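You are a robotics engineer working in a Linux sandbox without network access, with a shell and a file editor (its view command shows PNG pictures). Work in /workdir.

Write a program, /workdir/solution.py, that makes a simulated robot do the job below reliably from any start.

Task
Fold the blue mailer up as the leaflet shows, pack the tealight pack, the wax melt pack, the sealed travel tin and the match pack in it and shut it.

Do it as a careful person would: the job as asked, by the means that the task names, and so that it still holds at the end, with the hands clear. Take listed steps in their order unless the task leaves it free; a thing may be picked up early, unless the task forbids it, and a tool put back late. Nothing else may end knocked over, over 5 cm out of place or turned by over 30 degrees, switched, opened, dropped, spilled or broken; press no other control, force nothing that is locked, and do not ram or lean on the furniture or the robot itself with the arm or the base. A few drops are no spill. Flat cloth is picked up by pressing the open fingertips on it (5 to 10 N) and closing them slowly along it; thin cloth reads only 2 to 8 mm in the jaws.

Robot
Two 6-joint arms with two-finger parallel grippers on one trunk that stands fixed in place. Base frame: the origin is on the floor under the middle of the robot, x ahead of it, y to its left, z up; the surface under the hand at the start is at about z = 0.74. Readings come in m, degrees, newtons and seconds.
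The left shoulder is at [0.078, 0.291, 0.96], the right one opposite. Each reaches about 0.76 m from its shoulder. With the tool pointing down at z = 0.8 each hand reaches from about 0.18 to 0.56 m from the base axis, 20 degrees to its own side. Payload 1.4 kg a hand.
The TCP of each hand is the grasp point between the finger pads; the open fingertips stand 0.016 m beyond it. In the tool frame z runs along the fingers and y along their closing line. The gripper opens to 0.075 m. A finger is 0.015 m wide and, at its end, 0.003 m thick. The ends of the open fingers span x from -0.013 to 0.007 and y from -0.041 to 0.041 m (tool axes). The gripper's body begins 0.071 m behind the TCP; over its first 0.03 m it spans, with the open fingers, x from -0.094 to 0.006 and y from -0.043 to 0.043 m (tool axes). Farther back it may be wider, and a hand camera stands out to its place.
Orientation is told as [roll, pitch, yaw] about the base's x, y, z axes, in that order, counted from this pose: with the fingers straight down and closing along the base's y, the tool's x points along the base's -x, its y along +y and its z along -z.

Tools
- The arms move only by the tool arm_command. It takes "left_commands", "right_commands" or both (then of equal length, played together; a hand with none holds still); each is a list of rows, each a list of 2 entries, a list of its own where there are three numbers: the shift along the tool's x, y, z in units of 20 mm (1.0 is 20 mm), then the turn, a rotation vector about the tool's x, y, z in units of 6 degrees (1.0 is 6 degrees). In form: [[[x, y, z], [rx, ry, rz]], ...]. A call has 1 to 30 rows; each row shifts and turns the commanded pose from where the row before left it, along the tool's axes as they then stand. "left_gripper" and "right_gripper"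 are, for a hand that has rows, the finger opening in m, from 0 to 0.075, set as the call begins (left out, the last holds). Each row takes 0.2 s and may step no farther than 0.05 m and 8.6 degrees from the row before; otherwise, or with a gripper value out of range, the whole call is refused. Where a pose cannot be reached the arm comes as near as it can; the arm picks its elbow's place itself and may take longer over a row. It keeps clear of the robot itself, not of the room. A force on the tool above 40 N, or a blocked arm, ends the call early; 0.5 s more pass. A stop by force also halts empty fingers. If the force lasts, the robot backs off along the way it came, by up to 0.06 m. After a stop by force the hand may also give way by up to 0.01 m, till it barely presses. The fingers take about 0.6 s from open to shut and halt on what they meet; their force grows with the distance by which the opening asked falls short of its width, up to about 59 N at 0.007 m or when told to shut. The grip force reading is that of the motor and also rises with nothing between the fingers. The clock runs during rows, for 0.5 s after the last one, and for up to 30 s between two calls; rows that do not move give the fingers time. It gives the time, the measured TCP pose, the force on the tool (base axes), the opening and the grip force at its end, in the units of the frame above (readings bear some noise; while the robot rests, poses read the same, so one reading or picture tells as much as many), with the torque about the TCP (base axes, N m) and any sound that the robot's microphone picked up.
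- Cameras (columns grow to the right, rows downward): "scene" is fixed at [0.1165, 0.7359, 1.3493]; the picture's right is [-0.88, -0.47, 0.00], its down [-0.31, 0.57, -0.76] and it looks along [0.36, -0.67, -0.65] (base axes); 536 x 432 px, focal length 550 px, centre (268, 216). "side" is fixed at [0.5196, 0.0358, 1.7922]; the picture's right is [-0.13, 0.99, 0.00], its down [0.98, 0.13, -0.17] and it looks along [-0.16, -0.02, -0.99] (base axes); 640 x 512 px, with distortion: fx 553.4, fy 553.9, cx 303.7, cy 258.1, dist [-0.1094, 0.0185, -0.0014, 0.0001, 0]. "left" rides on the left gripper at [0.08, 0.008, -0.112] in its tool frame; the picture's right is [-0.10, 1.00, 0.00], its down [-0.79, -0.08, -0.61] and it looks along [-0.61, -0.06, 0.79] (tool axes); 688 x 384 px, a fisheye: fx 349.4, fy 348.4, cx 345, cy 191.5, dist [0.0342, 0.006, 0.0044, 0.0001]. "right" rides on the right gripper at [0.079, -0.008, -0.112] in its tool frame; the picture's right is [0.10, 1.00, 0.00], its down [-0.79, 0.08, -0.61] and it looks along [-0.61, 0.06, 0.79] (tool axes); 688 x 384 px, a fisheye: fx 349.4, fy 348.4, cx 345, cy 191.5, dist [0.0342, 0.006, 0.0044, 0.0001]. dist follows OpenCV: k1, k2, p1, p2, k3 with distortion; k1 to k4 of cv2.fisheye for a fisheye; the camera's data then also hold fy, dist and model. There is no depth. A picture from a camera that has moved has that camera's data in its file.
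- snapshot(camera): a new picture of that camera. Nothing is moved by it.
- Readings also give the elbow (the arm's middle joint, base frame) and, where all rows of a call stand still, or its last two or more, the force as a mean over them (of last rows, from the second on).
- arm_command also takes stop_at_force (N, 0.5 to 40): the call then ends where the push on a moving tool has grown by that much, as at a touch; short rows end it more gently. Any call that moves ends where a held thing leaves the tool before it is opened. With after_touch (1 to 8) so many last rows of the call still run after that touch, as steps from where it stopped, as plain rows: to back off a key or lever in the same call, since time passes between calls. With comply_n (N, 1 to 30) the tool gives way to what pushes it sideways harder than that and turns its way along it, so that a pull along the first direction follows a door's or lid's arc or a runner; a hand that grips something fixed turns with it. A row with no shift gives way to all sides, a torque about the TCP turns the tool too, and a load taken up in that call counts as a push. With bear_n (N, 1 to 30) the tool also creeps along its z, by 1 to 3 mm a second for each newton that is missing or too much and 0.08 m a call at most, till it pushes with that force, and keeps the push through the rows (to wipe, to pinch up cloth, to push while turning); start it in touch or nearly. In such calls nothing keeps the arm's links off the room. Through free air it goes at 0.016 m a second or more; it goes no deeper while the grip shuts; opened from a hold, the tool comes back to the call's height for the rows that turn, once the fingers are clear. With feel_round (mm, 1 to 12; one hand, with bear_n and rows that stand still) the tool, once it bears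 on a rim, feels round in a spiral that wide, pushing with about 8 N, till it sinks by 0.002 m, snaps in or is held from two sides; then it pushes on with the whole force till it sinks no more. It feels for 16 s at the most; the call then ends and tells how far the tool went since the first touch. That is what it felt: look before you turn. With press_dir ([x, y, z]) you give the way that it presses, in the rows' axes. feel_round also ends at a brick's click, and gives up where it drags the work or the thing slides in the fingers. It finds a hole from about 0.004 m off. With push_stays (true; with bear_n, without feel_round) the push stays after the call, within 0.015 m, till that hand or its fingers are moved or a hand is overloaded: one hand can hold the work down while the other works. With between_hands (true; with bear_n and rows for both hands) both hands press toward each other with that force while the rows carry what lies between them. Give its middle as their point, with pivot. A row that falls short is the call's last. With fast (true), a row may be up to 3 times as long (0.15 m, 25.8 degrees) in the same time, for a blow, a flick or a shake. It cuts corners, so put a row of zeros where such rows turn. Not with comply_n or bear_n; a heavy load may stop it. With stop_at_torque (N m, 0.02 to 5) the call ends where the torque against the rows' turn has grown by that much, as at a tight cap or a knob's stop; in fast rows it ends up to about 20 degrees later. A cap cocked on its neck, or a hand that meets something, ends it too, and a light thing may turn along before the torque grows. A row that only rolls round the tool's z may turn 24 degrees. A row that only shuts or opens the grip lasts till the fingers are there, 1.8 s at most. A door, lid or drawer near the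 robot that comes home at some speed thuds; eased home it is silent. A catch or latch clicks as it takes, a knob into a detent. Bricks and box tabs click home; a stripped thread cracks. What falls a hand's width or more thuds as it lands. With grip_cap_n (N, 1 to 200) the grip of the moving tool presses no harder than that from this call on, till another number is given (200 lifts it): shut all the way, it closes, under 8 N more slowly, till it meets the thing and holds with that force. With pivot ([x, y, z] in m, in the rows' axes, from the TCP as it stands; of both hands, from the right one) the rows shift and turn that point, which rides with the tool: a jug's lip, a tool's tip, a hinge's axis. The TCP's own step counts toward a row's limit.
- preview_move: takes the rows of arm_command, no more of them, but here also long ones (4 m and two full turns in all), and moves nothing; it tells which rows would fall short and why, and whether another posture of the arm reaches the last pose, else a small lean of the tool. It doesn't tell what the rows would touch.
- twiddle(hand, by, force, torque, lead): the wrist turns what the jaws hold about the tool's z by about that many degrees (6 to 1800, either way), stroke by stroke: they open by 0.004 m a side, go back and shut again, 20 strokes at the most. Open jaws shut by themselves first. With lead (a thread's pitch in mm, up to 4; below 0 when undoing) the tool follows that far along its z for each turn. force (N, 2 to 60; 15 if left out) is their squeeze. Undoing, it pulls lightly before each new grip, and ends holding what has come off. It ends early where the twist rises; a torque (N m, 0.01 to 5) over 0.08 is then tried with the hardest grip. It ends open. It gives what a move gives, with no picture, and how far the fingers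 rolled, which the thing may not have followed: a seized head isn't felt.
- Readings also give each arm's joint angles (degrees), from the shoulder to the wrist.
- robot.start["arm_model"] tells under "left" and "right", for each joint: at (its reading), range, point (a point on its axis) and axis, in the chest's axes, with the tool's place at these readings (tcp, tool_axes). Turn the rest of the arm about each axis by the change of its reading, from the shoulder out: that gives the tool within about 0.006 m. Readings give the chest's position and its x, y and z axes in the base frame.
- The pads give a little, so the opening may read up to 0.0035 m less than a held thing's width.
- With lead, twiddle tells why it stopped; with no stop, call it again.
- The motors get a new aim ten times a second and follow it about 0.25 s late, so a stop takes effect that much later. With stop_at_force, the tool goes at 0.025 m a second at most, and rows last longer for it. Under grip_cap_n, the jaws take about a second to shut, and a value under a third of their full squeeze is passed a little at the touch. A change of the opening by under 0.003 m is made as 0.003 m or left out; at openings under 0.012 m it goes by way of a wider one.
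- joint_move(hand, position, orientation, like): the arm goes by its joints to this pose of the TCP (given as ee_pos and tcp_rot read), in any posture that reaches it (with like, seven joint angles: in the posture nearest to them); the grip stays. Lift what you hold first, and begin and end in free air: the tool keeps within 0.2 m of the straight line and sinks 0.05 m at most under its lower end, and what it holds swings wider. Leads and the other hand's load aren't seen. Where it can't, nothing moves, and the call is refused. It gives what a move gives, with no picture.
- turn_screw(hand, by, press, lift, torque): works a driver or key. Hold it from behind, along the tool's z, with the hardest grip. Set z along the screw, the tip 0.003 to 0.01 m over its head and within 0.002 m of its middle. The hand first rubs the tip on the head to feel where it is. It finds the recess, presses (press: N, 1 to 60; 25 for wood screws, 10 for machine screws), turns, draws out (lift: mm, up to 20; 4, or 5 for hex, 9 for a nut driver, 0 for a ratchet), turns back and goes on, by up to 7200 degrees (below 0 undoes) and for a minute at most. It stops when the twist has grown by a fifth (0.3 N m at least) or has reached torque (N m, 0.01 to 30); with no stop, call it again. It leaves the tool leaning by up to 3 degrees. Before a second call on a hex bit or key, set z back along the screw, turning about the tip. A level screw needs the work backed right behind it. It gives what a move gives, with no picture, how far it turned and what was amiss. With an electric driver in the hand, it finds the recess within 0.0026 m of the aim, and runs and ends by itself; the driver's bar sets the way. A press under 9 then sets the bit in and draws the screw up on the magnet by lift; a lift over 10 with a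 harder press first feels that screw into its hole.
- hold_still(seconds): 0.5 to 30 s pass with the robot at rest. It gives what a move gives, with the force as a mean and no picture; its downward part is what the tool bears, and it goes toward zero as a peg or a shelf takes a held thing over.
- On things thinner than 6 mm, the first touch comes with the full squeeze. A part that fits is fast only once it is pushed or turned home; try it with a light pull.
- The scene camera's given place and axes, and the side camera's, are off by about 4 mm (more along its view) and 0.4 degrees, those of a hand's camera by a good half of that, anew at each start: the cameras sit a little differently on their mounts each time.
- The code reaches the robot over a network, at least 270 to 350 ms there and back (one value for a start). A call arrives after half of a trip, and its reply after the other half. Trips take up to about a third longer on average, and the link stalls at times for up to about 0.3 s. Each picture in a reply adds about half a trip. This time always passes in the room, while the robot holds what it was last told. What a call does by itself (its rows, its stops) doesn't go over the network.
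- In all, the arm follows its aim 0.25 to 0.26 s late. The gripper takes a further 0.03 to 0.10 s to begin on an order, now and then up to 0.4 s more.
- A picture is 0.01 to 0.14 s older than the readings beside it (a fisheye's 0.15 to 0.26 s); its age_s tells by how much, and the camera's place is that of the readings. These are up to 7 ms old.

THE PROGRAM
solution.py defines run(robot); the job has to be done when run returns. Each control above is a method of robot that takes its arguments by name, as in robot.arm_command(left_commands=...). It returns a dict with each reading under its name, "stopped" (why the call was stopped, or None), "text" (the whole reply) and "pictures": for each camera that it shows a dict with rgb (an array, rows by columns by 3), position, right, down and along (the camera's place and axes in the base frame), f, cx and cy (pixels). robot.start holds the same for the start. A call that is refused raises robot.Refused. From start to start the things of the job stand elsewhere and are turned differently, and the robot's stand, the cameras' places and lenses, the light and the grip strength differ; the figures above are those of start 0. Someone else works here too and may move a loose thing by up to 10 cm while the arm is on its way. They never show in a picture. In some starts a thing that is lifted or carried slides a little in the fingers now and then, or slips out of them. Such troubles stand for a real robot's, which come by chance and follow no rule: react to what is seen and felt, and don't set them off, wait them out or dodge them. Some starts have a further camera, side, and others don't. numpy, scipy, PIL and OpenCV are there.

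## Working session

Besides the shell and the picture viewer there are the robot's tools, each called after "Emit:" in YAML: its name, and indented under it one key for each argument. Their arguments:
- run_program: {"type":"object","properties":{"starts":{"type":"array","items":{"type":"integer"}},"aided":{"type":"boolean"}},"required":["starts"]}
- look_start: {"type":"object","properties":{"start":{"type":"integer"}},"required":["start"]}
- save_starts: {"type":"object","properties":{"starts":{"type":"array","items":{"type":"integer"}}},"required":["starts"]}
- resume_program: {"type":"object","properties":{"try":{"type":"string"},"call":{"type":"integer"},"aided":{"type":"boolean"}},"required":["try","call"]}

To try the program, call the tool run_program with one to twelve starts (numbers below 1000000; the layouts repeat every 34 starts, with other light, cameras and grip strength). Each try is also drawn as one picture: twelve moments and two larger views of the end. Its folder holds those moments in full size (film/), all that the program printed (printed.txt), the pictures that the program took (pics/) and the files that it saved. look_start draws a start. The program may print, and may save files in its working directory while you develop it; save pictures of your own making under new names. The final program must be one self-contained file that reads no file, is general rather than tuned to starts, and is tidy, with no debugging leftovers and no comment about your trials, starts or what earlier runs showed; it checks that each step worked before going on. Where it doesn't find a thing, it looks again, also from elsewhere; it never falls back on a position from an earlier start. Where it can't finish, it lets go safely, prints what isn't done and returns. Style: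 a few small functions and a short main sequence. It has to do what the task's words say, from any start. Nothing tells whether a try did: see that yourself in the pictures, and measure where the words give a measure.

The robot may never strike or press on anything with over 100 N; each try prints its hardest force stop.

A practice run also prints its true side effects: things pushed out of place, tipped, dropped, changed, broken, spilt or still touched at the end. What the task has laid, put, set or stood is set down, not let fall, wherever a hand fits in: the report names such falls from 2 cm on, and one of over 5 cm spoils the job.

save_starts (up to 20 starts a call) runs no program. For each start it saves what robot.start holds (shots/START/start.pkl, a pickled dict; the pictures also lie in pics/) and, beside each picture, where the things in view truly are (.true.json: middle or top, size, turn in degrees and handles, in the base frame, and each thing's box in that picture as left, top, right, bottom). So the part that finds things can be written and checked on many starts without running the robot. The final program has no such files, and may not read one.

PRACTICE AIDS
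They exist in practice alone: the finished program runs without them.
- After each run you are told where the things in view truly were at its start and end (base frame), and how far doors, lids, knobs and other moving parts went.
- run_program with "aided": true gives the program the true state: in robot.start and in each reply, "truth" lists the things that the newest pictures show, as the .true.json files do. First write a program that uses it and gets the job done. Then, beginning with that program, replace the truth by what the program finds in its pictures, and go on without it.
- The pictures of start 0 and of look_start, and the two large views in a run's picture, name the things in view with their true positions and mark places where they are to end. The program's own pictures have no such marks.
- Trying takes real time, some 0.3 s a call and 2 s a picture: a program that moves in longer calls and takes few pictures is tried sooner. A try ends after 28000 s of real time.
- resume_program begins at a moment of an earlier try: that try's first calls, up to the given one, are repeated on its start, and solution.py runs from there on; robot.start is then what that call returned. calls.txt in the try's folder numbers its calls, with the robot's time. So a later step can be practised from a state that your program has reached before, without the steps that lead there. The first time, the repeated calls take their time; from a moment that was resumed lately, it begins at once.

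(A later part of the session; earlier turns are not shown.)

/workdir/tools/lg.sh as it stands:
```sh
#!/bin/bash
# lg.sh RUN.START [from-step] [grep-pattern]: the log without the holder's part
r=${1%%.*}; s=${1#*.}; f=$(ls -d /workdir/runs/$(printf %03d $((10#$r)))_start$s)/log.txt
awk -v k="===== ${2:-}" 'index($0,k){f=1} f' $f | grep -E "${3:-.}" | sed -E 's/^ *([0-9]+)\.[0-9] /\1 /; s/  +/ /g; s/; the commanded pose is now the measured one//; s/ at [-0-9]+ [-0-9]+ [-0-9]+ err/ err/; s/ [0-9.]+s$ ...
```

```bash
cd /workdir; cat src/sides.py; cat src/lid.py
```

```text
from walls import *

GRASP = (-50, -58, 25), aim(-90, -30, 0)


def stand_by(job, side):
    s = 1 if side == job.worker else -1
    job.rig.move(**{side: job.spot((170 * s, -40, 110), aim(60 * s, 30 * s, 0))}, **TRAVEL)


def hand_over(job, worker):
    """Sets one hand to work, while the other holds the mailer down by its front wall."""
    if job.holding and job.worker == worker:
        return
    if job.holding:
        job.let_go(70, grip=40)
    job.sides(worker)
    stand_by(job, worker)
    job.pinch(*GRASP)
    job.bear(10)


def back_ear_arc(job, knots, leans):
    return Arc(job, 'bear', (134, 74, -5), lambda a: aim(*(np.interp(a, knots, lean) for lean in leans)), back=np.clip(job.angle('back'), 74, 86))


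def fetch_back_ear(job):
    """Brings a back ear round to the front, with the hand laid low so that it keeps off the lid's wing."""
    arc = back_ear_arc(job, (-50, 10, 80), ((0, -10, -15), (53, 54, 54), (-20, -24, -30)))
    job.work([arc.spot(-50, shift=shift) for shift in ((45, 14, 35), (0, 10, 0))], grip=0, **TRAVEL)
    job.sweep(arc, -50, 108, 1.2, stride=60)
    job.work([arc.spot(a) for a in (80, 50)] + [arc.spot(35, shift=(55, 0, 45))])


def fold_ear(job, ear):
    if ear == 'fear':
        arc, start, end, wide = Arc(job, ear, (132, -72, -5), aim(90, 32, 0)), np.clip(job.angle(ear) - 16, -40, -25), 158, 25
    else:
        fetch_back_ear(job)
        arc, start, end, wide = back_ear_arc(job, (35, 70, 110), ((105, 100, 92), (43, 38, 35), (-30, -28, -20))), 28, 170, 0
    job.work([arc.spot(start, shift=(50, -wide, 45)), arc.spot(start)], grip=0, **TRAVEL)
    job.sweep(arc, start, 145, 1.2, stride=62)
    job.work([arc.spot(end, 2.5)], step=0.008)
    job.rig.pause(2.5)
    job.work([arc.spot(a) for a in (120, 90, 60)] + [arc.spot(60, shift=(45, 0, 50))], step=0.02)
    job.expect(42, **{ear: 85})
    job.doubt(6 if ear == 'bear' else 0, 'back')
    job.look()


def fold_ears(job):
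    face_robot(job)
    for worker in (job.worker, job.helper):
        for ear, least in (('bear', 85), ('fear', 65)):
            for _ in range(2):
                if job.belief.angles()[ear + worker] < least:
                    hand_over(job, worker)
                    fold_ear(job, ear)
            if job.belief.angles()[ear + worker] < least - 10:
                raise Failed('an ear does not stay in')


def by_wing(job, point, pad, push=0.0):
    return job.spot(point, turn(X, -10) @ aim(92, 56, 0), pad, -push * Y)


def right_back(job):
    """Stands the back wall upright, with a finger behind the lid's wing."""
    astride = job.on_panel('wing', (98, 165, 0))[1] + 35
    upright = job.on_panel('wing', (98, 140, -1), back=92)[1]
    job.work([by_wing(job, (x, astride, 80), -37.5) for x in (150, 98)], grip=75, **TRAVEL)
    job.work([by_wing(job, (98, 78, 80), -37.5), by_wing(job, (98, upright, 80), -37.5, 1.5)], step=0.008, wait=4)
    job.work([by_wing(job, (x, 85, 80), -37.5) for x in (98, 160)], step=0.015)
    job.expect(4, back=86)
    job.doubt(4, 'lid')
    job.look()


def ease_wing(job):
    """Pushes the lid back by its wing till that is out of the side flap's way."""
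    spare = 3 * job.rig.mishaps
    for y in (64, 76) if job.latched else (58,):
        if job.on_panel('wing', (108, 171, 2.5))[1] < 55 + spare:
            job.work([by_wing(job, (x, front, 112), 37.5) for x, front in ((165, 25), (108, 25), (108, 45))], grip=75, step=0.015)
            job.work([by_wing(job, (108, y + spare, 112), 37.5)], step=0.005, wait=3)
            job.work([by_wing(job, (x, 25, 112), 37.5) for x in (108, 165)], step=0.015)
            job.expect(3, back=89 if job.latched else 88)
            job.doubt(6 * len(job.latched), 'lid')
            job.look()


def side_spot(job, x, z, lean, pad=0, force=(0, 0)):
    return job.spot((x, -15, z), aim(0, lean, np.interp(lean, (0, 30, 45), (-28, -25, 0))), pad, (force[0], 0, force[1]))


def roll_side(job):
    """Lifts a side flap from below, and rolls it over the ears between the open jaws."""
    def under(outer, roll, reach, lean, pad, force):
        return side_spot(job, *job.on_panel('inner', (reach, 0, -2), outer=outer, top=roll, inner=roll)[::2], lean, pad, force)
    job.work([side_spot(job, 265, 50, 45)], grip=0, **TRAVEL)
    job.heel(12)
    job.rig.move(**{job.worker: [side_spot(job, x, 10, 45) for x in (240, 185)]})
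    job.bear(16)
    job.work([under(20, 4, 192, 45, 0, (-2, 1.5)), under(40, 7, 192, 45, 0, (-2, 1.5))], step=0.015)
    job.expect(8, outer=40, top=8, inner=7)
    job.look(0.005)
    stages = (55, 10, 194, 42, (-2, 1)), (80, 14, 194, 35, (-2, 0)), (90, 25, 192, 30, (-2, -1)), (90, 37, 190, 28, (-1, -2))
    way = [under(*stage, 23, force) for *stage, force in stages]
    job.work(way, grip=46, step=0.015)
    job.expect(8, outer=85, top=30, inner=30)
    if job.lag(way[-1]) > 24:
        raise Failed('a side flap does not roll over')


def raise_side(job):
    """Stands a side flap up again that has been rolled and has sprung back."""
    job.expect(8, top=42, inner=66)
    job.work([side_spot(job, 200, 90, 40, -31), side_spot(job, 160, 33, 40, -31)], grip=62, **TRAVEL)
    job.work([side_spot(job, *stage, -31, (-2, 0)) for stage in ((146, 32, 37), (124, 35, 33), (108, 42, 31), (96, 44, 30))], step=0.012)


def curl_side(job):
    """Takes the inner wall down inside the ears with one finger."""
    if apart(job.rig.hands[job.helper].true(), job.holding[0])[0] > 0.011:
        job.look(0.01)
    job.work([side_spot(job, *stage, 23, (0, -3)) for stage in ((55, 63, 28), (53, 50, 15), (52, 38, 5), (52, 30, 0))], grip=46, step=0.008)
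    job.expect(8, outer=90, top=68, inner=100)
    job.rolled.add(job.worker)


def latch_side(job):
    """Squeezes the double wall shut and pushes it down till its tabs click into the base. Tells whether they did."""
    clicks = job.rig.clicks
    job.work([side_spot(job, 79, 24, 0, 0, (0, -2))], grip=32, step=0.004)
    job.work([side_spot(job, 80, 14, 0, 0, (0, -4))], step=0.006)
    if job.lag(side_spot(job, 80, 14, 0)) > 20:
        raise Failed('the jaws do not get down over a side wall')
    job.work([side_spot(job, 88, 12, 0)], grip=0, wait=4)
    for opening, down in ((7, 18), (8, 18), (8, 22), (9, 22), (6, 26)):
        if job.rig.clicks < clicks + 2:
            job.work([side_spot(job, 90, 14, 0)], grip=14, wait=1)
            job.work([side_spot(job, 90, 14, 0)], grip=opening, wait=2)
            job.work([side_spot(job, 90, 12, 0, 0, (0, -down))], step=0.008, wait=1)
            job.work([side_spot(job, 90, 12, 0)], step=0.008)
    job.work([side_spot(job, 90, 12, 0)], grip=35, wait=2)
    job.work([side_spot(job, 90, 80, 0), side_spot(job, 120, 110, 10)])
    return job.rig.clicks >= clicks + 2


def fold_sides(job):
    for worker in (job.worker, job.helper):
        if worker in job.latched:
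            continue
        hand_over(job, worker)
        if not job.latched:
            carry(job, FACING)
            job.bear(10)
            job.look()
            right_back(job)
        if job.angle('outer') < 72 or job.angle('top') + job.angle('inner') < 150:
            ease_wing(job)
            raise_side(job) if worker in job.rolled else roll_side(job)
            curl_side(job)
        else:
            job.work([side_spot(job, 75, z, 0) for z in (90, 45)], grip=46, step=0.015)
        if not latch_side(job):
            raise Failed('a side wall does not click home')
        job.latched.add(worker)
        job.expect(1, outer=90, top=80, inner=99, fear=90, bear=90, front=90, back=89)
        job.look()
    if job.holding:
        carry(job, NEARER)
        job.let_go(70, grip=40)
        job.look()
from pack import *

SIDE_ON = 70


def at_lid(job, lid=0, back=0, press=0):
    """A hand that takes the lid and its flat wing from the side."""
    tilt = turn(X, lid)
    axes = tilt @ aim(-90, -SIDE_ON, 0)
    return job.spot(job.on_panel('lid', (-67, 150, 1), lid=lid) - back * axes[:, 2], axes, force=-press * tilt @ Z)


def at_tuck(job, lid, tuck, aside=0):
    """A hand that takes the tuck flap by its edge."""
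    return job.spot(job.on_panel('tuck', (20 + aside, 255 + aside / 6, 1), lid=lid, tuck=tuck), turn(X, lid + tuck) @ aim(90, 30, 0))


def check_pinch(job, side, what):
    if not 1.2 < job.rig.hands[side].opening() < 4:
        raise Failed('the %s is not between the fingers' % what)


def clamp_lid(job):
    job.help([at_lid(job, job.angle('lid'), 85)], grip=50, **TRAVEL)
    job.look(0.008)
    job.help([at_lid(job, job.angle('lid'))])
    job.expect(lid=0)
    job.holding, job.braced = at_lid(job), True
    job.help([job.holding], grip=0, wait=3)
    check_pinch(job, job.helper, 'lid')
    job.bear(7)


def fold_wing(job):
    """Sweeps a wing round and squeezes it onto the lid, till it stays folded."""
    arc = Arc(job, 'wing', (118, 164, -2), aim(90, SIDE_ON, 0), pad=31)
    for _ in range(3):
        if job.worker in job.folded:
            return
        start = np.clip(job.angle('wing'), 0, 90) - 38
        job.work([arc.spot(start, shift=(60, -10, 5))], grip=62, **TRAVEL)
        job.look()
        job.work([arc.spot(start), arc.spot(start + 18)])
        job.sweep(arc, start + 23, 130, 3.5)
        job.work([job.spot(arc.at(132) * (1, 0, 1) + (0, 57, 0), arc.axes)], grip=0, wait=3)
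        squeezed = 3.7 < job.rig.hands[job.worker].opening() < 12
        job.work([arc.spot(135)], grip=62, wait=1)
        job.work([arc.spot(a) for a in (116, 97, 78)] + [arc.spot(78, shift=-70 * arc.axes[:, 2])], step=0.015)
        job.expect(8, wing=90) if squeezed else job.expect(30, wing=10)
        job.look()
        if squeezed and job.angle('wing') > 75:
            job.folded.add(job.worker)
    if job.worker not in job.folded:
        raise Failed('a wing of the lid does not stay folded')


def take_tuck(job):
    job.doubt(15, 'tuck')
    job.work([job.spot((200, 20, 190), aim(90, 50, 0)), at_tuck(job, job.angle('lid'), job.angle('tuck'), 90)], grip=56, **TRAVEL)
    job.look()
    spot = at_tuck(job, job.angle('lid'), job.angle('tuck'))
    job.work([spot], step=0.015)
    job.work([spot], grip=0, wait=3)
    check_pinch(job, job.worker, 'tuck flap')


def twist_tuck(job):
    """Turns the pinched tuck flap forward, while the clamped lid leans back to spare the wrist."""
    def go(*ends):
        stages = np.linspace(*ends, 6)[1:]
        job.rig.move(**{job.worker: [at_tuck(job, *s) for s in stages], job.helper: [at_lid(job, s[0], press=5) for s in stages]}, step=0.01)
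    go((0, job.angle('tuck')), (-26, 104))
    job.rig.pause(5)
    if job.lag(at_tuck(job, -26, 104)) > 20:
        raise Failed('the tuck flap does not fold')
    go((-26, 104), (0, 58))
    job.expect(3, lid=0, tuck=58)
    job.folded.add('tuck')


def change_hands(job):
    """The hand on the tuck flap holds the mailer from now on."""
    clamp, hold = job.holding, at_tuck(job, job.angle('lid'), job.angle('tuck'))
    job.holding = None
    job.sides(job.helper)
    if clamp:
        job.work([clamp[0]], grip=62, wait=2)
        job.work([clamp[0] @ pose(-0.085 * Z)])
    job.holding, job.braced = hold, True
    job.bear(7)


def let_tuck_go(job):
    T, job.holding, job.braced = job.holding[0], None, False
    job.help([T], step=0.012)
    job.help([T], grip=36, wait=2)
    job.help([T @ pose(-0.07 * Z), job.spot((-200, -40, 170), aim(-60, -30, 0))], deg=8)
    job.doubt(8, 'tuck')


def fold_flaps(job):
    """Folds one wing and the tuck flap while the other, flat wing is held; then that wing, while the tuck flap is held."""
    face_robot(job)
    job.sides('R')
    if 'tuck' not in job.folded:
        clamp_lid(job)
        fold_wing(job)
    take_tuck(job)
    if 'tuck' not in job.folded:
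        twist_tuck(job)
    change_hands(job)
    fold_wing(job)
    let_tuck_go(job)


def steady(job):
    """Lays the helping hand's closed fingers across a side wall's ridge, and presses the mailer down by it. Gives their way off."""
    point, axes = np.array([-80, -51, 60.0]), aim(0, -SIDE_ON, 0)
    job.doubt(6, 'lid', 'tuck')
    job.hover(point + (-45, 0, 30), axes, 0)
    job.holding = job.spot(point, axes, force=-7 * Z)
    job.help([job.spot(point + (-8, 0, 10), axes), job.holding], step=0.012)
    job.look(0.002)
    return [job.spot(point + way, axes) for way in ((0, 0, 3), (-25, 0, 8), (-90, 0, 30))]


def open_lid(job):
    """Swings a lid that hangs half shut right back, with the open jaws astride its tuck flap."""
    lid, aside = job.angle('lid'), (70, -15, 20)
    arc = Arc(job, 'lid', (56, 264, 1), lambda a: turn(Z, -20) @ turn(X, 0.8 * a - 16) @ aim(0, 64, 0), 'tuck')
    job.work([arc.spot(lid, shift=aside)], grip=34, **TRAVEL)
    job.work([arc.spot(a) for a in np.linspace(lid, -35, 7)], step=0.012, wait=8)
    job.work([arc.spot(-15), arc.spot(0), arc.spot(0, shift=aside)])
    job.expect(15, lid=5)
    job.doubt(8, 'tuck')
    job.look(0.002)


def wedge(job, lid, tuck, opening, inward=0.0, closing=0.0, deeper=0.0):
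    """Open jaws astride the crease between the lid and its tuck flap, pushing toward the lid's hinge and round it."""
    tilt = turn(X, max(0, lid + tuck / 2 - 90))
    front = job.on_panel('tuck', (0, 268, -1), lid=lid, tuck=tuck) - deeper * tilt @ Z
    return job.spot(front, tilt @ aim(90, 35, 0), (4, opening / 2), turn(X, lid) @ (0, -closing, -inward))


def felt_lid(job):
    """The angles of the lid and its tuck flap, from where the fingertips stand on them."""
    half = job.rig.hands[job.worker].opening() / 2
    lid = Arc(job, 'lid', (0, 195, -1), None, pad=(4, -half)).felt(50)[0]
    return lid, Arc(job, 'tuck', (0, 268, -1), None, pad=(4, half), lid=lid).felt(115)[0]


def on_lid(job, lid, down=0.0, above=0.0, opening=64, tilt=0):
    """The back finger on the lid's top."""
    return job.spot(job.on_panel('lid', (0, 195, -1), lid=lid) + above * Z, turn(X, tilt) @ aim(90, 35, 0), (4, -opening / 2), -down * Z)


def bring_lid_down(job):
    """Folds the tuck flap under between the open jaws, and leads it in behind the front wall."""
    job.work([job.spot((190, -20, 190), aim(90, 40, 0))], grip=45, **TRAVEL)
    way_off = steady(job)
    if job.angle('lid') > 20:
        open_lid(job)
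    lid, tuck = job.angle('lid'), job.angle('tuck')
    job.work([job.spot((150, 30, 235), aim(90, 45, 0)), wedge(job, lid, tuck, 45, deeper=-28)], grip=45, **TRAVEL)
    job.work([wedge(job, lid, tuck, 45, deeper=-10), wedge(job, lid, tuck, 45, 1), wedge(job, max(lid + 5, 3), 85, 45, 4),
              wedge(job, max(lid + 8, 15), 108, 45, 5)], step=0.008)
    closing, deeper = 0.3, 0.0
    for goal in (20, 24, 28, 31, 34, 39, 45, 52, 58, 64, 69, 72):
        if goal > 50 and job.holding:
            job.holding = None
            job.help(way_off, step=0.015)
        opening, fold = (45, 113) if goal < 30 else (40, 120)
        inward = np.interp(goal, (35, 52), (4.5 + 0.3 * deeper, 2 + 0.1 * deeper))
        job.work([wedge(job, goal, fold, opening, inward, closing, deeper)], grip=opening, step=0.005)
        lid, tuck = felt_lid(job)
        closing = np.clip(closing + 0.09 * (goal - lid), -2, 4)
        deeper = np.clip(deeper + 0.35 * (fold - tuck), -6, 12)
    job.work([on_lid(job, lid, 4, 0, 40, tilt) for lid, tilt in ((73, 36), (76, 18), (78, 0))], step=0.006)


def press_lid(job):
    """Presses the lid home with one finger. Tells whether it went all the way down."""
    job.work([on_lid(job, 78, 4)], grip=64, step=0.008)
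    lid = felt_lid(job)[0]
    if lid > 62:
        job.work([on_lid(job, 90, 4), on_lid(job, 90, 12)], step=0.008, wait=10)
        lid = felt_lid(job)[0]
    job.work([on_lid(job, a) for a in np.linspace(lid, min(lid, 60), 3)] + [on_lid(job, min(lid, 60), above=80)], step=0.008)
    return lid > 84


def shut_lid(job):
    job.sides('L')
    if job.angle('lid') < 72:
        bring_lid_down(job)
    else:
        job.fly({job.worker: job.spot((0, -45, 150), aim(90, 35, 0))[0]}, 64)
    down = press_lid(job)
    job.expect(25, lid=70)
    job.expect(15, tuck=80, wingL=90, wingR=90)
    job.park()
    views = job.look(0.015, ('left', 'right', *job.rig.fixed))
    shut = frames_of(job.belief.place(), dict(job.belief.angles(), back=90, lid=90, tuck=90, wingL=90, wingR=90))
    if not down or job.angle('lid') < 84 or sum(overhang(view(job.belief.x), shut) for _, view in views[:2]) > 0.025:
        raise Failed('the lid does not stay shut')
```

```bash
cd /workdir; cat src/rig.py; cat src/dev.py
```

```text
from see import *

SPRING = np.array([80, 80, 80, 10, 10, 10.0])
FLEX = np.array([0.31, 0.07, 0.03, 0.04, 0.1, 0.11])
APEX = np.array([[0.007, -0.0385, 0.0133], [0.007, 0.0385, 0.0133]])
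HULL = np.array([(x, y, z) for x in (-94, 7) for y in (-45, 45) for z in (-71, -100)] + [(x, y, z) for x in (70, 102) for y in (-20, 20) for z in (-105, -135)]) / 1000
OPEN_HULL = np.vstack([HULL, [(x, y, -0.055) for x in (-0.08, 0.007) for y in (-0.067, 0.067)]])
FINGER = np.array([(x, y, z) for z, slant, thick in ((17, -7, 3), (-30, -52, 17), (-75, -94, 32)) for x in (slant, 8) for y in (-1, thick)])
NAME = {'L': 'left', 'R': 'right'}
FOLDS = list(PANELS)


class Failed(Exception):
    """A step has not worked."""


class Belief:
    """A Gaussian over the arms' and cameras' errors, the mailer's place and its fold angles."""
    ARM = [0.05] * 6 + [0.004] * 3 + [0.008] * 3
    CAMERA = [0.004, 0.004, 0.007] + [0.007] * 3
    PARTS = dict(place=[0.02, 0.02, 0.1], **{name: [0.05] for name in FOLDS},
                 left=ARM, right=ARM, scene=CAMERA, side=CAMERA, jitter=[0.0006] * 3 + [0.002] * 3)
    COARSE = np.array([0.005, 0.005, 0.04] + [3.5] * len(FOLDS) + [0.03] * 42)

    def __init__(self):
        ends = np.cumsum([len(v) for v in self.PARTS.values()])
        self.index = {k: np.arange(e - len(v), e) for (k, v), e in zip(self.PARTS.items(), ends)}
        self.x = np.zeros(ends[-1])
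        self.cov = np.diag(np.concatenate(list(self.PARTS.values())) ** 2)

    def get(self, name, x=None):
        return (self.x if x is None else x)[self.index[name]]

    def reset(self, name, value, spread):
        i = self.index[name]
        self.x[i], self.cov[i], self.cov[:, i] = value, 0, 0
        self.cov[i, i] = np.square(spread)

    def loosen(self, name, spread):
        i = self.index[name]
        self.cov[i, i] += np.square(spread)

    def place(self, x=None):
        return lying(self.get('place', x))

    def angles(self, x=None):
        return {name: float(self.get(name, x)[0]) for name in FOLDS}

    def frames(self, x=None):
        return frames_of(self.place(x), self.angles(x))

    def settle(self, views, free, spread):
        """A coarse fit, by silhouettes, of what is too uncertain for its edges to be found."""
        maps, steps = [card_map(view(self.x)) for _, view in views], np.eye(len(self.x))[free] * spread

        def score(z):
            x = self.x + z @ steps
            frames = self.frames(x)
            return sum(cover(view(x), shown, frames) for (_, view), shown in zip(views, maps)) / 40 - z @ z / 2
        z = np.zeros(len(free))
        for way in np.eye(len(free)):
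            z = max((z + way * v for v in np.linspace(-3, 3, 13)), key=score)
        return self.x + climb(score, z, np.full(len(free), 0.4), 2)[1] @ steps

    def update(self, views, reaches=(14, 8, 4, 2)):
        """Fits the belief to views: (camera, function from the state to the posed picture). Gives the count of matched edge points."""
        self.reset('jitter', 0, self.PARTS['jitter'])
        sigma = np.sqrt(np.diag(self.cov))
        parts = {camera for camera, _ in views} | {'jitter', 'place'} | {f for f in FOLDS if sigma[self.index[f]] > 0.1}
        active = np.sort(np.concatenate([self.index[k] for k in parts]))
        prior = np.linalg.inv(self.cov / np.outer(sigma, sigma))
        alone = sigma / np.sqrt(np.diag(prior))
        free = active[alone[active] > self.COARSE[active]]
        x = self.settle(views, free, alone) if len(free) else self.x.copy()
        for reach in reaches:
            frames = self.frames(x)
            found = [(view, find_edges(view(x), frames, reach)) for _, view in views]
            found = [(view, e) for view, e in found if e]
            if not found:
                return 0

            def misfit(x):
                frames = self.frames(x)
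                return np.concatenate([edge_misfit(view(x), frames, e) for view, e in found])
            r0, x0 = misfit(x), x.copy()
            J = np.zeros((len(r0), len(x)))
            for i in active:
                J[:, i] = (misfit(x + np.eye(len(x))[i] * sigma[i] * 0.01) - r0) * 100
            for scale in np.geomspace(reach / 2, max(0.5, reach / 8), 8):
                r = r0 + J @ ((x - x0) / sigma)
                w = 0.25 / (1 + (r / scale) ** 2) ** 2 / max(1, scale) ** 2
                H = J.T @ (J * w[:, None]) + prior
                x = x - sigma * np.linalg.solve(H, J.T @ (w * r) + prior @ ((x - self.x) / sigma))
        self.x, self.cov = x, np.linalg.inv(H) * np.outer(sigma, sigma)
        return int((abs(misfit(x)) < 1.2).sum())

    def agreement(self, views):
        """The share of the mailer's silhouette that shows blue, less the share that shows the table."""
        pics, frames = [view(self.x) for _, view in views], self.frames()
        maps = [card_map(pic) for pic in pics]
        return sum(cover(p, m, frames) for p, m in zip(pics, maps)) / (sum(cover(p, abs(m), frames) for p, m in zip(pics, maps)) + 1)


class Hand:
    """One arm: turns true poses and forces into commands, and readings into true poses and forces."""

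    def __init__(self, rig, side):
        start = rig.robot.start
        self.rig, self.name = rig, NAME[side]
        self.kin = Kin(start['arm_model'][self.name], np.array(start['chest position']))
        self.cmd = self.read()
        self.mount = np.linalg.inv(self.cmd) @ camera_pose(start['pictures'][self.name])
        self.shift = np.zeros(3)

    def reading(self, key):
        return self.rig.last[self.name + '_' + key]

    def opening(self):
        return self.reading('grip_width') * 1000

    def read(self):
        return pose(self.reading('ee_pos'), rpy(*self.reading('tcp_rot')))

    def solve(self, T):
        q, room = self.kin.ik(T, np.radians(self.reading('joint angles'))[[0, 1, 3, 4, 5, 6]])
        if room < -20 and apart(self.kin.fk(q)[0], T)[0] > 0.004:
            raise Failed('the %s hand cannot reach that far' % self.name)
        return q

    def reaches(self, T, hull=OPEN_HULL, spare=0.0):
        """Whether the arm can stand at T, with some room to its joints' ends, to its full stretch and to the robot's body."""
        spare += 0.006 * self.rig.mishaps
        hull, farther = apply(T, hull) - spare, pose((0.015 + spare) * unit(T[:3, 3] - self.kin.point[0])) @ T
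        return ((hull[:, 0] > 0.175) | (hull[:, 2] > 0.888)).all() and self.kin.ik(T)[1] > 8 and self.kin.ik(farther)[1] > 0

    def bent(self, read):
        q = self.solve(read)
        return q + FLEX * (q - self.solve(self.cmd))

    def corrected(self, q, x=None):
        e = self.rig.belief.get(self.name, x)
        T = self.kin.fk(q + e[:6])[0]
        return pose(T[:3, 3] + e[6:9], cv2.Rodrigues(e[9:])[0] @ T[:3, :3])

    def true(self):
        return self.corrected(self.bent(self.read()))

    def command(self, T, *loads):
        """The command under which the tool stands at T while it exerts the loads: force, point, force, point ..."""
        e = self.rig.belief.get(self.name)
        q = self.solve(pose(T[:3, 3] - e[6:9], cv2.Rodrigues(-e[9:])[0] @ T[:3, :3]))
        wrench = sum((np.r_[force, np.cross(point - T[:3, 3], force)] for force, point in zip(loads[::2], loads[1::2])), np.zeros(6))
        sprung = self.kin.jac(q)[1].T @ wrench / SPRING
        sprung /= max(1, np.degrees(abs(sprung).max()) / 12.3)
        return self.kin.fk(q - e[:6] + (1 + FLEX) * sprung)[0]

    def push(self):
        """The force that the fingertips exert, from how far the joints are sprung."""
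        q = self.solve(self.read())
        T, J = self.kin.jac(q)
        A = J[:3].T + np.cross(J[3:].T, T[:3, :3] @ [0, 0, 0.015])
        return np.linalg.lstsq(A / SPRING[:, None], self.solve(self.cmd) - q, rcond=None)[0]

    def view(self, pic):
        q = self.bent(camera_pose(pic) @ np.linalg.inv(self.mount))
        belief, mount = self.rig.belief, pose(-self.shift) @ self.mount
        pic = dict(pic, fingers=[project(posed(pic, mount), (FINGER + (0, self.opening() / 2, 0)) * (1, s, 1) / 1000) for s in (-1, 1)])
        return lambda x: posed(pic, self.corrected(q, x) @ twist(belief.get('jitter', x)) @ mount)

    def tip_shift(self, pic):
        """Where the open fingertips stand in the hand camera's picture, as a shift of the tool."""
        pic = posed(pic, self.mount)
        tips = [find_tip(pic, uv) for uv in project(pic, APEX)]
        if any(t is None for t in tips):
            return None
        fit = least_squares(lambda m: (project(pic, APEX + m / 1000) - tips).ravel(), np.zeros(3))
        return fit.x / 1000 if abs(fit.fun).max() < 1.5 else None


class Rig:
    """Both arms and the cameras."""

    def __init__(self, robot):
        self.robot, self.last, self.belief = robot, robot.start, Belief()
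        self.clicks = self.mishaps = 0
        self.hands = {side: Hand(self, side) for side in 'LR'}
        self.fixed = [camera for camera in ('scene', 'side') if camera in robot.start['pictures']]

    def play(self, ways, grip, options):
        """One call along commanded poses. If card or an item slips from the jaws, it goes on from there."""
        call = dict(options)
        for side, way in ways.items():
            steps = [np.linalg.inv(A) @ B for A, B in zip([self.hands[side].cmd] + way, way)]
            call[NAME[side] + '_commands'] = [[(D[:3, 3] / 0.02).tolist(), (np.degrees(rotvec(D[:3, :3])) / 6).tolist()] for D in steps]
            if side in grip:
                call[NAME[side] + '_gripper'] = float(np.clip(grip[side] / 1000, 0, 0.075))
        self.last = self.robot.arm_command(**call)
        stopped = self.last['stopped']
        self.clicks += sum(line.count('click') for line in self.last['text'].split('\n') if line.startswith('heard'))
        short = [side for side in ways if NAME[side] + ' hand out of reach' in self.last['text']]
        for side, way in ways.items():
            self.hands[side].cmd = self.hands[side].read() if stopped or side in short else way[-1]
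        if stopped and 'left the tool' in stopped:
            row = int(re.search(r'\d+', stopped).group())
            self.send({side: way[row - 1:] for side, way in ways.items()}, grip=grip)
        elif stopped or short:
            raise Failed(stopped or 'a hand could not get to its place')

    def send(self, paths, step=0.02, deg=6.0, grip=None, wait=0, **options):
        """Plays the commanded poses of both hands together, in rows of at most step and deg; grip is in mm."""
        grip = grip or {}
        paths = {h: [self.hands[h].cmd] + paths.get(h, []) for h in {*paths, *grip}}
        n = max(2, *map(len, paths.values()))
        paths = {h: p + p[-1:] * (n - len(p)) for h, p in paths.items()}
        ways = {h: [] for h in paths}
        for i in range(1, n):
            gaps = [apart(p[i - 1], p[i]) for p in paths.values()]
            k = max(1, *(int(np.ceil(max(d / step, a / deg) - 1e-6)) for d, a in gaps))
            for h, p in paths.items():
                ways[h] += [blend(p[i - 1], p[i], (j + 1) / k) for j in range(k)]
        ways = {h: w + w[-1:] * wait for h, w in ways.items()}
        for first in range(0, max(map(len, ways.values())), 30):
            self.play({h: way[first:first + 30] for h, way in ways.items()}, grip, options)

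    def move(self, **options):
        """Moves the hands (L=, R=) through true poses; a tuple adds the force to push with there."""
        paths = {h: options.pop(h) for h in 'LR' if h in options}
        paths = {h: p if isinstance(p, list) else [p] for h, p in paths.items()}
        self.send({h: [self.hands[h].command(*(a if isinstance(a, tuple) else (a,))) for a in p] for h, p in paths.items()}, **options)

    def pause(self, seconds):
        self.last = self.robot.hold_still(seconds=seconds)

    def jump(self, side, T):
        """Goes to T by the joints, which also puts an end to any doubt about the commanded pose."""
        hand = self.hands[side]
        angles = Rot.from_matrix(T[:3, :3] @ DOWN).as_euler('xyz', degrees=True)
        self.last = self.robot.joint_move(hand=hand.name, position=T[:3, 3].tolist(), orientation=angles.tolist())
        hand.cmd = hand.read() if self.last['stopped'] else T

    def view(self, camera):
        pic = self.robot.snapshot(camera=camera)['pictures'][camera]
        for hand in self.hands.values():
            if hand.name == camera:
                return camera, hand.view(pic)
        return camera, lambda x: posed(pic, camera_pose(pic) @ twist(self.belief.get(camera, x)))
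from main import *
import pickle, time, sys, traceback, glob
np.set_printoptions(precision=4, suppress=True, linewidth=200)
SHORT = {'front wall': 'front', 'back wall': 'back', 'lid': 'lid', 'tuck flap': 'tuck'}
for _s, _n in (('L', 'left'), ('R', 'right')):
    for _k, _v in {'front ear': 'fear', 'back ear': 'bear', 'outer wall': 'outer', 'wall top': 'top', 'inner wall': 'inner', 'lid wing': 'wing'}.items():
        SHORT[_n + ' ' + _k] = _v + _s
class DEV:
    n = 0; calls = 0; truth = {}; fresh = {}; seen = {}; job = None; file = None; matched = 0; stop = None; resume = None; start = None; peeks = (); experiment = None; call = None; retry = False; cams = ('scene',)
def caller():
    f, o = sys._getframe(1), []
    while f:
        n = f.f_code.co_name
        if n not in ('work', 'help', 'move', 'send', 'play', 'run', 'dev_run', 'go', '<listcomp>', '<lambda>', 'view', 'arm_command', 'snapshot', 'look', 'joint_move', 'odd') and not n.startswith('dev_'):
            o.append(n)
        f = f.f_back
        if len(o) == 2 or f is None or f.f_code.co_name == 'dev_run': break
    return '/'.join(o[::-1])
def log(*a):
    print('%6.1f c%d' % (DEV.job.rig.last['clock'] if DEV.job else 0, DEV.calls), *a, file=DEV.file, flush=True)
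class Spy:
    def __init__(s, robot): s.robot, s.start, s.Refused = robot, robot.start, robot.Refused
    def odd(s, r):
        DEV.calls += 1
        odd = [l for l in r['text'].split('\n') if not l.startswith(('clock', 'left_', 'right_', 'chest', 'stopped')) and 'joints allow' not in l and 'stops so far' not in l]
        if odd or r['stopped']: log('!!', caller(), r['stopped'] or '', *odd)
        return r
    def arm_command(s, **k): return s.odd(s.robot.arm_command(**k))
    def joint_move(s, **k): log('joint_move'); return s.odd(s.robot.joint_move(**k))
    def hold_still(s, **k): return s.odd(s.robot.hold_still(**k))
    def snapshot(s, camera):
        r = s.robot.snapshot(camera=camera); DEV.n += 1; DEV.calls += 1
        now = {t['name']: t for t in r.get('truth') or []}; DEV.truth.update(now); DEV.fresh.update(now)
        pic, rig = r['pictures'][camera], DEV.job.rig
        hand = next((h for h in rig.hands.values() if h.name == camera), None)
        p = hand.view(pic)(rig.belief.x) if hand else pic
        pickle.dump(dict(tag=caller(), cam=camera, pic=dict(p, rgb=cv2.imencode('.png', pic['rgb'][..., ::-1], [cv2.IMWRITE_PNG_COMPRESSION, 1])[1]), raw={k: v for k, v in pic.items() if k != 'rgb'},
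                         q=hand and hand.bent(camera_pose(pic) @ np.linalg.inv(hand.mount)), truth=r.get('truth'), true={h: H.true() for h, H in rig.hands.items()},
                         w={h: H.reading('grip_width') for h, H in rig.hands.items()}, x=rig.belief.x.copy(), cov=rig.belief.cov.copy(), clock=rig.last['clock']), open('log_%03d.pkl' % DEV.n, 'wb'))
        return r
def true_angles(T): return {SHORT[k[12:]]: t['now'] for k, t in T.items() if k[12:] in SHORT and 'now' in t}
def versus(job, everything=False):
    B, T = job.belief, DEV.fresh; DEV.fresh = {}; A, p = true_angles(T), B.get('place')
    o = 'at %.0f %.0f %.0f' % (p[0] * 1000, p[1] * 1000, np.degrees(p[2]))
    if 'blue mailer' in T:
        m = T['blue mailer']; o += ' err %.0f %.0f %.0f' % (*(p[:2] - m['centre'][:2]) * 1000, (np.degrees(p[2]) - m['yaw'] + 180) % 360 - 180) + (' TILT%s' % m['tilt'] if m['tilt'] > 1 else '')
    for f, v in B.angles().items():
        t = A.get(f, v)
        if (f in A or everything > 1) and ((abs(t - v) > 4 and everything != 1) or abs(t - DEV.seen.get(f, 0)) > 2.5 or (everything > 1 and abs(t) > 2)):
            o += ' %s=%.0f(%s)' % (f, v, '%.0f' % t if f in A else '?'); DEV.seen[f] = t
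    return o
def wrap(owner, name, after):
    plain = owner[name] if isinstance(owner, dict) else getattr(owner, name)
    def dev_hook(*a, **k):
        t = time.process_time(); r = plain(*a, **k); after(r, time.process_time() - t, *a, **k); return r
    if isinstance(owner, dict): owner[name] = dev_hook
    else: setattr(owner, name, dev_hook)
def dev_update(r, t, B, views, *a):
    DEV.matched = r
    if caller().split('/')[-1] in ('calibrate', 'seek_mailer'): log('#%d' % DEV.n, caller(), 'n%d ag%.2f' % (r, B.agreement(views)), versus(DEV.job))
def dev_look(r, t, job, *a, **k): log('#%d LOOK' % DEV.n, caller(), 'n%d ag%.2f' % (DEV.matched, job.belief.agreement(r)), versus(job), '%.1fs' % t)
def dev_move(r, t, rig, **k):
    job, o = DEV.job, ''
    for h in 'LR':
        if h in k:
            p, F = job.feel(h); g = k[h][-1] if isinstance(k[h], list) else k[h]; g = g[0] if isinstance(g, tuple) else g
            e = np.linalg.inv(job.frame())[:3, :3] @ (apply(rig.hands[h].true(), TIP) - apply(g, TIP)) * 1000
            o += ' | %s %.0f %.0f %.0f e %.0f %.0f %.0f F %.1f %.1f %.1f w%.1f' % (h, *p, *e, *F, rig.hands[h].opening())
    log(' ', caller(), o); save_state(job, None)
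    if caller().split('/')[-1] in DEV.peeks: peek(job, cams=DEV.cams)
def dev_note(r, t, job, views, names, *a):
    o = ''
    for n in names:
        T = DEV.fresh.get(n); p = job.items.get(n)
        o += ' | %s ' % n[:6] + ('%.0f %.0f %.0f' % (p[0] * 1000, p[1] * 1000, np.degrees(p[2])) if n in r else 'unseen')
        if T: o += ' err %.0f %.0f %.0f' % (*(p[:2] - T['centre'][:2]) * 1000, (np.degrees(p[2]) - T['yaw'] + 90) % 180 - 90) if n in r else ' (in view at %s)' % T['centre']
    DEV.fresh = {}; log('#%d ITEM' % DEV.n, caller(), o)
def dev_felt(r, t, arc, near):
    if arc.axes is not None: log('    felt %s %.0f>%.1f T%.1f' % (arc.crease, near, *r))
def dev_wedge(r, t, job): log('    wedge lid %.0f tuck %.0f' % r)
wrap(globals(), 'felt_lid', dev_wedge)
def dev_pause(r, t, rig, s):
    if 'pause' in DEV.peeks: peek(DEV.job, 'paused', DEV.cams)
wrap(Rig, 'pause', dev_pause); wrap(Belief, 'update', dev_update); wrap(Job, 'look', dev_look); wrap(Rig, 'move', dev_move); wrap(globals(), 'note_items', dev_note); wrap(Arc, 'felt', dev_felt)
def dev_withdraw(job, plain=Job.withdraw):
    why = str(sys.exc_info()[1])[:70]; log('!! WITHDRAW', why); print('retry at %.0f c%d:' % (job.rig.last['clock'], DEV.calls), why); peek(job, 'failed', ('scene',)); plain(job)
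Job.withdraw = dev_withdraw
def peek(job, tag='', cams=('scene', 'left', 'right')):
    for c in cams: job.rig.view(c)
    o = versus(job, 2 if tag in ('end', 'failed') else 1); log('#%d PEEK' % DEV.n, tag, o); return o
def save_state(job, k):
    rig = job.rig
    S = dict(k=k, clock=rig.last['clock'], calls=DEV.calls, x=rig.belief.x, cov=rig.belief.cov, fixed=rig.fixed, job={a: b for a, b in job.__dict__.items() if a not in ('rig', 'belief', 'room')}, room=job.room and job.room.__dict__,
             ee=np.r_[rig.last['left_ee_pos'], rig.last['right_ee_pos']], H={h: (H.cmd, H.mount, H.shift, H.kin.__dict__) for h, H in rig.hands.items()})
    if k: pickle.dump(S, open('state_%s_c%d.pkl' % (k, DEV.calls), 'wb'))
    else:
        with open('states.pkl', 'ab') as f: pickle.dump(S, f)
def stream(f):
    with open(f, 'rb') as f:
        while f.peek(1): yield pickle.load(f)
def upgrade(x, cov):
    if len(x) < len(Belief().x):
        x, cov = np.insert(x, 3, 0), np.insert(np.insert(cov, 3, 0, 0), 3, 0, 1); cov[3, 3] = 0.0025
    return x, cov
def load_state(robot):
    ee = np.r_[robot.start['left_ee_pos'], robot.start['right_ee_pos']]
    files = glob.glob('/workdir/runs/%s*/%s' % (DEV.resume or '', 'states.pkl' if DEV.experiment else 'state_*_c*.pkl'))
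    S = min((S for f in files for S in stream(f)), key=lambda S: abs(S['clock'] - robot.start['clock']) * 0.0002 + abs(ee - S['ee']).sum() if DEV.call is None else abs(S['calls'] - DEV.call))
    rig = Rig.__new__(Rig); rig.robot, rig.last, rig.belief, rig.fixed, rig.clicks, rig.hands, rig.mishaps = robot, robot.start, Belief(), S['fixed'], 0, {}, 0
    rig.belief.x, rig.belief.cov = upgrade(S['x'], S['cov'])
    for h, (cmd, mount, shift, kin) in S['H'].items():
        H = rig.hands[h] = Hand.__new__(Hand); H.rig, H.name, H.cmd, H.mount, H.shift = rig, NAME[h], cmd, mount, shift
        H.kin = Kin.__new__(Kin); H.kin.__dict__.update(kin)
    job = Job(rig); job.__dict__.update(S['job']); job.room = Room.__new__(Room); job.room.__dict__.update(S['room']); DEV.calls = S['calls']
    print('resumed', S['k'], S['calls'], 'clock', S['clock'], robot.start['clock'], 'ee off %.4f' % abs(ee - S['ee']).max())
    return job, S['k'] and [s.__name__ for s in STEPS].index(S['k'])
def dev_run(robot):
    DEV.file = open('log.txt', 'w'); robot = Spy(robot)
    job, first = load_state(robot) if robot.start['clock'] > 1 else (Job(Rig(robot)), 0)
    DEV.job = job; steps = [DEV.experiment] if DEV.experiment and robot.start['clock'] > 1 else STEPS[first:]
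    for step in steps:
        if step in STEPS[1:]: save_state(job, step.__name__)
        log('=====', step.__name__)
        try:
            attempt(job, step) if DEV.retry else step(job)
        except (Failed, robot.Refused) as why:
            log('FAILED', why); print('FAILED in', step.__name__, 'at', job.rig.last['clock'], str(why)[:90]); peek(job, 'failed'); return
        except Exception:
            print(traceback.format_exc()[-900:]); log(traceback.format_exc()); return
        if step.__name__ == DEV.stop: break
    if step in STEPS[:-1]: save_state(job, STEPS[STEPS.index(step) + 1].__name__)
    print('END', job.rig.last['clock']); peek(job, 'end')
run = dev_run
```

```bash
cd /workdir; W=260 tools/lg.sh 078.76 raise_front | tail -60; echo ------; W=260 tools/lg.sh 078.76 fold_ears | head -50
```

```text
300 c176 #56 LOOK face_robot n517 ag0.99 err 8 -5 -0 front=67(63) back=81(78) bearR=-18(-6)
300 c176 !! WITHDRAW the left hand cannot reach that far
300 c177 #57 PEEK failed err 8 -5 -0 front=67(63) back=81(78) lid=9(8) fearL=-5(?) bearL=-7(?) bearR=-18(-6)
311 c181 fly | L 162 -370 175 e 2 -0 -0 F -0.2 0.0 0.0 w0.0
311 c181 joint_move
316 c183 fly | R -293 114 176 e -6 -2 1 F -0.0 0.3 0.1 w58.0
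316 c183 joint_move
317 c188 #61 LOOK regain n1009 ag0.96 err 5 -2 -0 bearR=-18(-6)
321 c189 fly | L 161 -365 175 e -0 0 1 F -0.1 0.0 -0.4 w0.0
325 c190 hover | R -35 -58 89 e -5 0 4 F 0.8 -0.3 -2.4 w40.0
325 c193 #64 LOOK hover n529 ag0.99 err 5 -2 -0 fearL=-4(-1) bearR=-18(-6)
330 c194 pinch | R -30 -58 30 e -0 0 5 F 0.8 -0.4 -3.1 w40.0
332 c195 pinch | R -31 -57 30 e -1 1 5 F 0.7 -0.2 -2.8 w0.0
335 c196 carry | R -42 -63 29 e 1 1 4 F 0.5 -0.5 -2.5 w0.0
336 c197 let_go | R -30 -57 30 e 0 1 5 F 0.8 0.1 -2.6 w0.0
338 c198 let_go | R -30 -57 29 e 0 1 4 F 0.5 0.2 -2.3 w40.0
340 c199 let_go | R -31 -58 81 e -1 -0 -4 F -0.3 -0.1 1.8 w40.0
340 c202 #67 LOOK face_robot n488 ag0.98 err 6 -1 -0 front=72(63) bearR=-18(-6)
340 c202 !! WITHDRAW the left hand cannot reach that far
340 c203 #68 PEEK failed err 6 -1 -0 front=72(63) back=80(78) lid=7(8) fearL=-4(?) bearL=-9(?) bearR=-18(-6)
351 c207 fly | L 156 -366 175 e 1 -0 0 F -0.1 0.1 0.0 w0.0
351 c207 joint_move
356 c209 fly | R -286 123 173 e -1 -2 -2 F 0.0 0.3 2.0 w58.0
356 c209 joint_move
357 c214 #72 LOOK regain n1037 ag0.97 err 4 -1 0
361 c215 fly | L 158 -364 174 e -0 0 -1 F -0.2 0.3 0.9 w0.0
365 c216 hover | R -34 -57 83 e -4 1 -2 F -0.2 -0.4 0.6 w40.0
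365 c219 #75 LOOK hover n537 ag0.99 err 5 -1 0 fearL=-4(-1)
369 c220 pinch | R -28 -59 29 e 2 -1 4 F 0.8 -0.3 -2.4 w40.0
371 c221 pinch | R -29 -59 27 e 1 -1 2 F 0.3 -0.2 -1.1 w0.0
374 c222 carry | R -44 -60 27 e -0 1 2 F 0.2 -0.2 -1.4 w0.0
376 c223 let_go | R -31 -58 27 e -1 0 2 F 0.3 0.0 -1.4 w0.0
377 c224 let_go | R -30 -58 27 e -0 -0 2 F 0.3 -0.1 -1.1 w40.0
379 c225 let_go | R -34 -58 82 e -4 -0 -3 F -0.2 -0.3 1.4 w40.0
379 c228 #78 LOOK face_robot n477 ag0.98 err 5 -0 -0 front=75(63)
379 c228 !! WITHDRAW the left hand cannot reach that far
379 c229 #79 PEEK failed err 5 -0 -0 front=75(63) back=82(78) lid=4(8) fearL=-4(?) bearL=-9(?) wingL=-2(?) bearR=-5(-6)
390 c233 fly | L 156 -364 175 e 1 0 0 F -0.4 0.2 -0.1 w0.0
390 c233 joint_move
396 c235 fly | R -287 124 175 e -2 -3 1 F 0.0 0.3 -0.2 w58.0
396 c235 joint_move
397 c240 #83 LOOK regain n1041 ag0.97 err 4 -0 0
401 c241 fly | L 158 -365 174 e 0 -1 -1 F -0.2 0.1 0.8 w0.0
405 c242 hover | R -33 -55 85 e -3 3 0 F 0.4 -0.3 -0.7 w40.0
405 c245 #86 LOOK hover n512 ag0.99 err 4 -0 -0
409 c246 pinch | R -30 -56 29 e 0 2 4 F 0.7 -0.4 -2.4 w40.0
411 c247 pinch | R -30 -56 27 e -0 2 2 F 0.4 -0.2 -1.4 w0.0
414 c248 carry | R -44 -60 27 e -0 -1 2 F 0.4 -0.2 -1.1 w0.0
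415 c249 let_go | R -30 -58 27 e -0 -0 2 F 0.5 0.1 -1.2 w0.0
417 c250 let_go | R -30 -58 27 e 0 -0 2 F 0.4 0.0 -1.2 w40.0
419 c251 let_go | R -31 -61 81 e -1 -3 -4 F -0.4 -0.2 2.1 w40.0
419 c254 #89 LOOK face_robot n499 ag0.99 err 5 -0 -0 front=70(63)
419 c254 !! WITHDRAW the left hand cannot reach that far
419 c255 #90 PEEK failed err 5 -0 -0 front=70(63) back=81(78) lid=5(8) fearL=-4(?) bearL=-9(?) wingL=-3(?) bearR=-4(-6)
430 c259 fly | L 155 -367 174 e 1 -1 -1 F -0.2 0.2 0.7 w0.0
430 c259 joint_move
435 c261 fly | R -287 126 175 e -2 -1 -0 F 0.2 0.1 0.3 w58.0
435 c261 joint_move
436 c262 FAILED the left hand cannot reach that far
436 c265 #93 PEEK failed err 5 -0 -0 front=70(?) back=81(78) lid=5(8) fearL=-4(?) bearL=-9(?) wingL=-3(?) bearR=-4(-6)
------
278 c162 ===== fold_ears
282 c163 fly | L -85 -287 173 e 4 -0 -2 F -0.3 0.1 1.0 w0.0
284 c164 hover | R -32 -54 90 e -2 4 5 F -0.1 -0.1 -1.3 w40.0
284 c167 #53 LOOK hover n480 ag0.99 err 4 -3 0 bearR=-18(-6)
288 c168 pinch | R -22 -70 48 e 8 -12 23 F 0.8 0.0 -5.8 w40.0
290 c169 pinch | R -22 -72 46 e 8 -14 21 F 0.4 0.6 -4.9 w0.0
295 c170 carry | R -51 75 29 e 2 0 4 F 0.0 -0.5 -2.3 w0.0
296 c171 let_go | R -30 -56 29 e -0 2 4 F 0.6 -0.0 -2.2 w0.0
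298 c172 let_go | R -30 -56 27 e 0 2 2 F 0.0 -0.5 -0.7 w40.0
300 c173 let_go | R -32 -59 82 e -2 -1 -3 F -0.4 -0.4 1.5 w40.0
300 c176 #56 LOOK face_robot n517 ag0.99 err 8 -5 -0 front=67(63) back=81(78) bearR=-18(-6)
300 c176 !! WITHDRAW the left hand cannot reach that far
300 c177 #57 PEEK failed err 8 -5 -0 front=67(63) back=81(78) lid=9(8) fearL=-5(?) bearL=-7(?) bearR=-18(-6)
311 c181 fly | L 162 -370 175 e 2 -0 -0 F -0.2 0.0 0.0 w0.0
311 c181 joint_move
316 c183 fly | R -293 114 176 e -6 -2 1 F -0.0 0.3 0.1 w58.0
316 c183 joint_move
317 c188 #61 LOOK regain n1009 ag0.96 err 5 -2 -0 bearR=-18(-6)
321 c189 fly | L 161 -365 175 e -0 0 1 F -0.1 0.0 -0.4 w0.0
325 c190 hover | R -35 -58 89 e -5 0 4 F 0.8 -0.3 -2.4 w40.0
325 c193 #64 LOOK hover n529 ag0.99 err 5 -2 -0 fearL=-4(-1) bearR=-18(-6)
330 c194 pinch | R -30 -58 30 e -0 0 5 F 0.8 -0.4 -3.1 w40.0
332 c195 pinch | R -31 -57 30 e -1 1 5 F 0.7 -0.2 -2.8 w0.0
335 c196 carry | R -42 -63 29 e 1 1 4 F 0.5 -0.5 -2.5 w0.0
336 c197 let_go | R -30 -57 30 e 0 1 5 F 0.8 0.1 -2.6 w0.0
338 c198 let_go | R -30 -57 29 e 0 1 4 F 0.5 0.2 -2.3 w40.0
340 c199 let_go | R -31 -58 81 e -1 -0 -4 F -0.3 -0.1 1.8 w40.0
340 c202 #67 LOOK face_robot n488 ag0.98 err 6 -1 -0 front=72(63) bearR=-18(-6)
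340 c202 !! WITHDRAW the left hand cannot reach that far
340 c203 #68 PEEK failed err 6 -1 -0 front=72(63) back=80(78) lid=7(8) fearL=-4(?) bearL=-9(?) bearR=-18(-6)
351 c207 fly | L 156 -366 175 e 1 -0 0 F -0.1 0.1 0.0 w0.0
351 c207 joint_move
356 c209 fly | R -286 123 173 e -1 -2 -2 F 0.0 0.3 2.0 w58.0
356 c209 joint_move
357 c214 #72 LOOK regain n1037 ag0.97 err 4 -1 0
361 c215 fly | L 158 -364 174 e -0 0 -1 F -0.2 0.3 0.9 w0.0
365 c216 hover | R -34 -57 83 e -4 1 -2 F -0.2 -0.4 0.6 w40.0
365 c219 #75 LOOK hover n537 ag0.99 err 5 -1 0 fearL=-4(-1)
369 c220 pinch | R -28 -59 29 e 2 -1 4 F 0.8 -0.3 -2.4 w40.0
371 c221 pinch | R -29 -59 27 e 1 -1 2 F 0.3 -0.2 -1.1 w0.0
374 c222 carry | R -44 -60 27 e -0 1 2 F 0.2 -0.2 -1.4 w0.0
376 c223 let_go | R -31 -58 27 e -1 0 2 F 0.3 0.0 -1.4 w0.0
377 c224 let_go | R -30 -58 27 e -0 -0 2 F 0.3 -0.1 -1.1 w40.0
379 c225 let_go | R -34 -58 82 e -4 -0 -3 F -0.2 -0.3 1.4 w40.0
379 c228 #78 LOOK face_robot n477 ag0.98 err 5 -0 -0 front=75(63)
379 c228 !! WITHDRAW the left hand cannot reach that far
379 c229 #79 PEEK failed err 5 -0 -0 front=75(63) back=82(78) lid=4(8) fearL=-4(?) bearL=-9(?) wingL=-2(?) bearR=-5(-6)
390 c233 fly | L 156 -364 175 e 1 0 0 F -0.4 0.2 -0.1 w0.0
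390 c233 joint_move
396 c235 fly | R -287 124 175 e -2 -3 1 F 0.0 0.3 -0.2 w58.0
```

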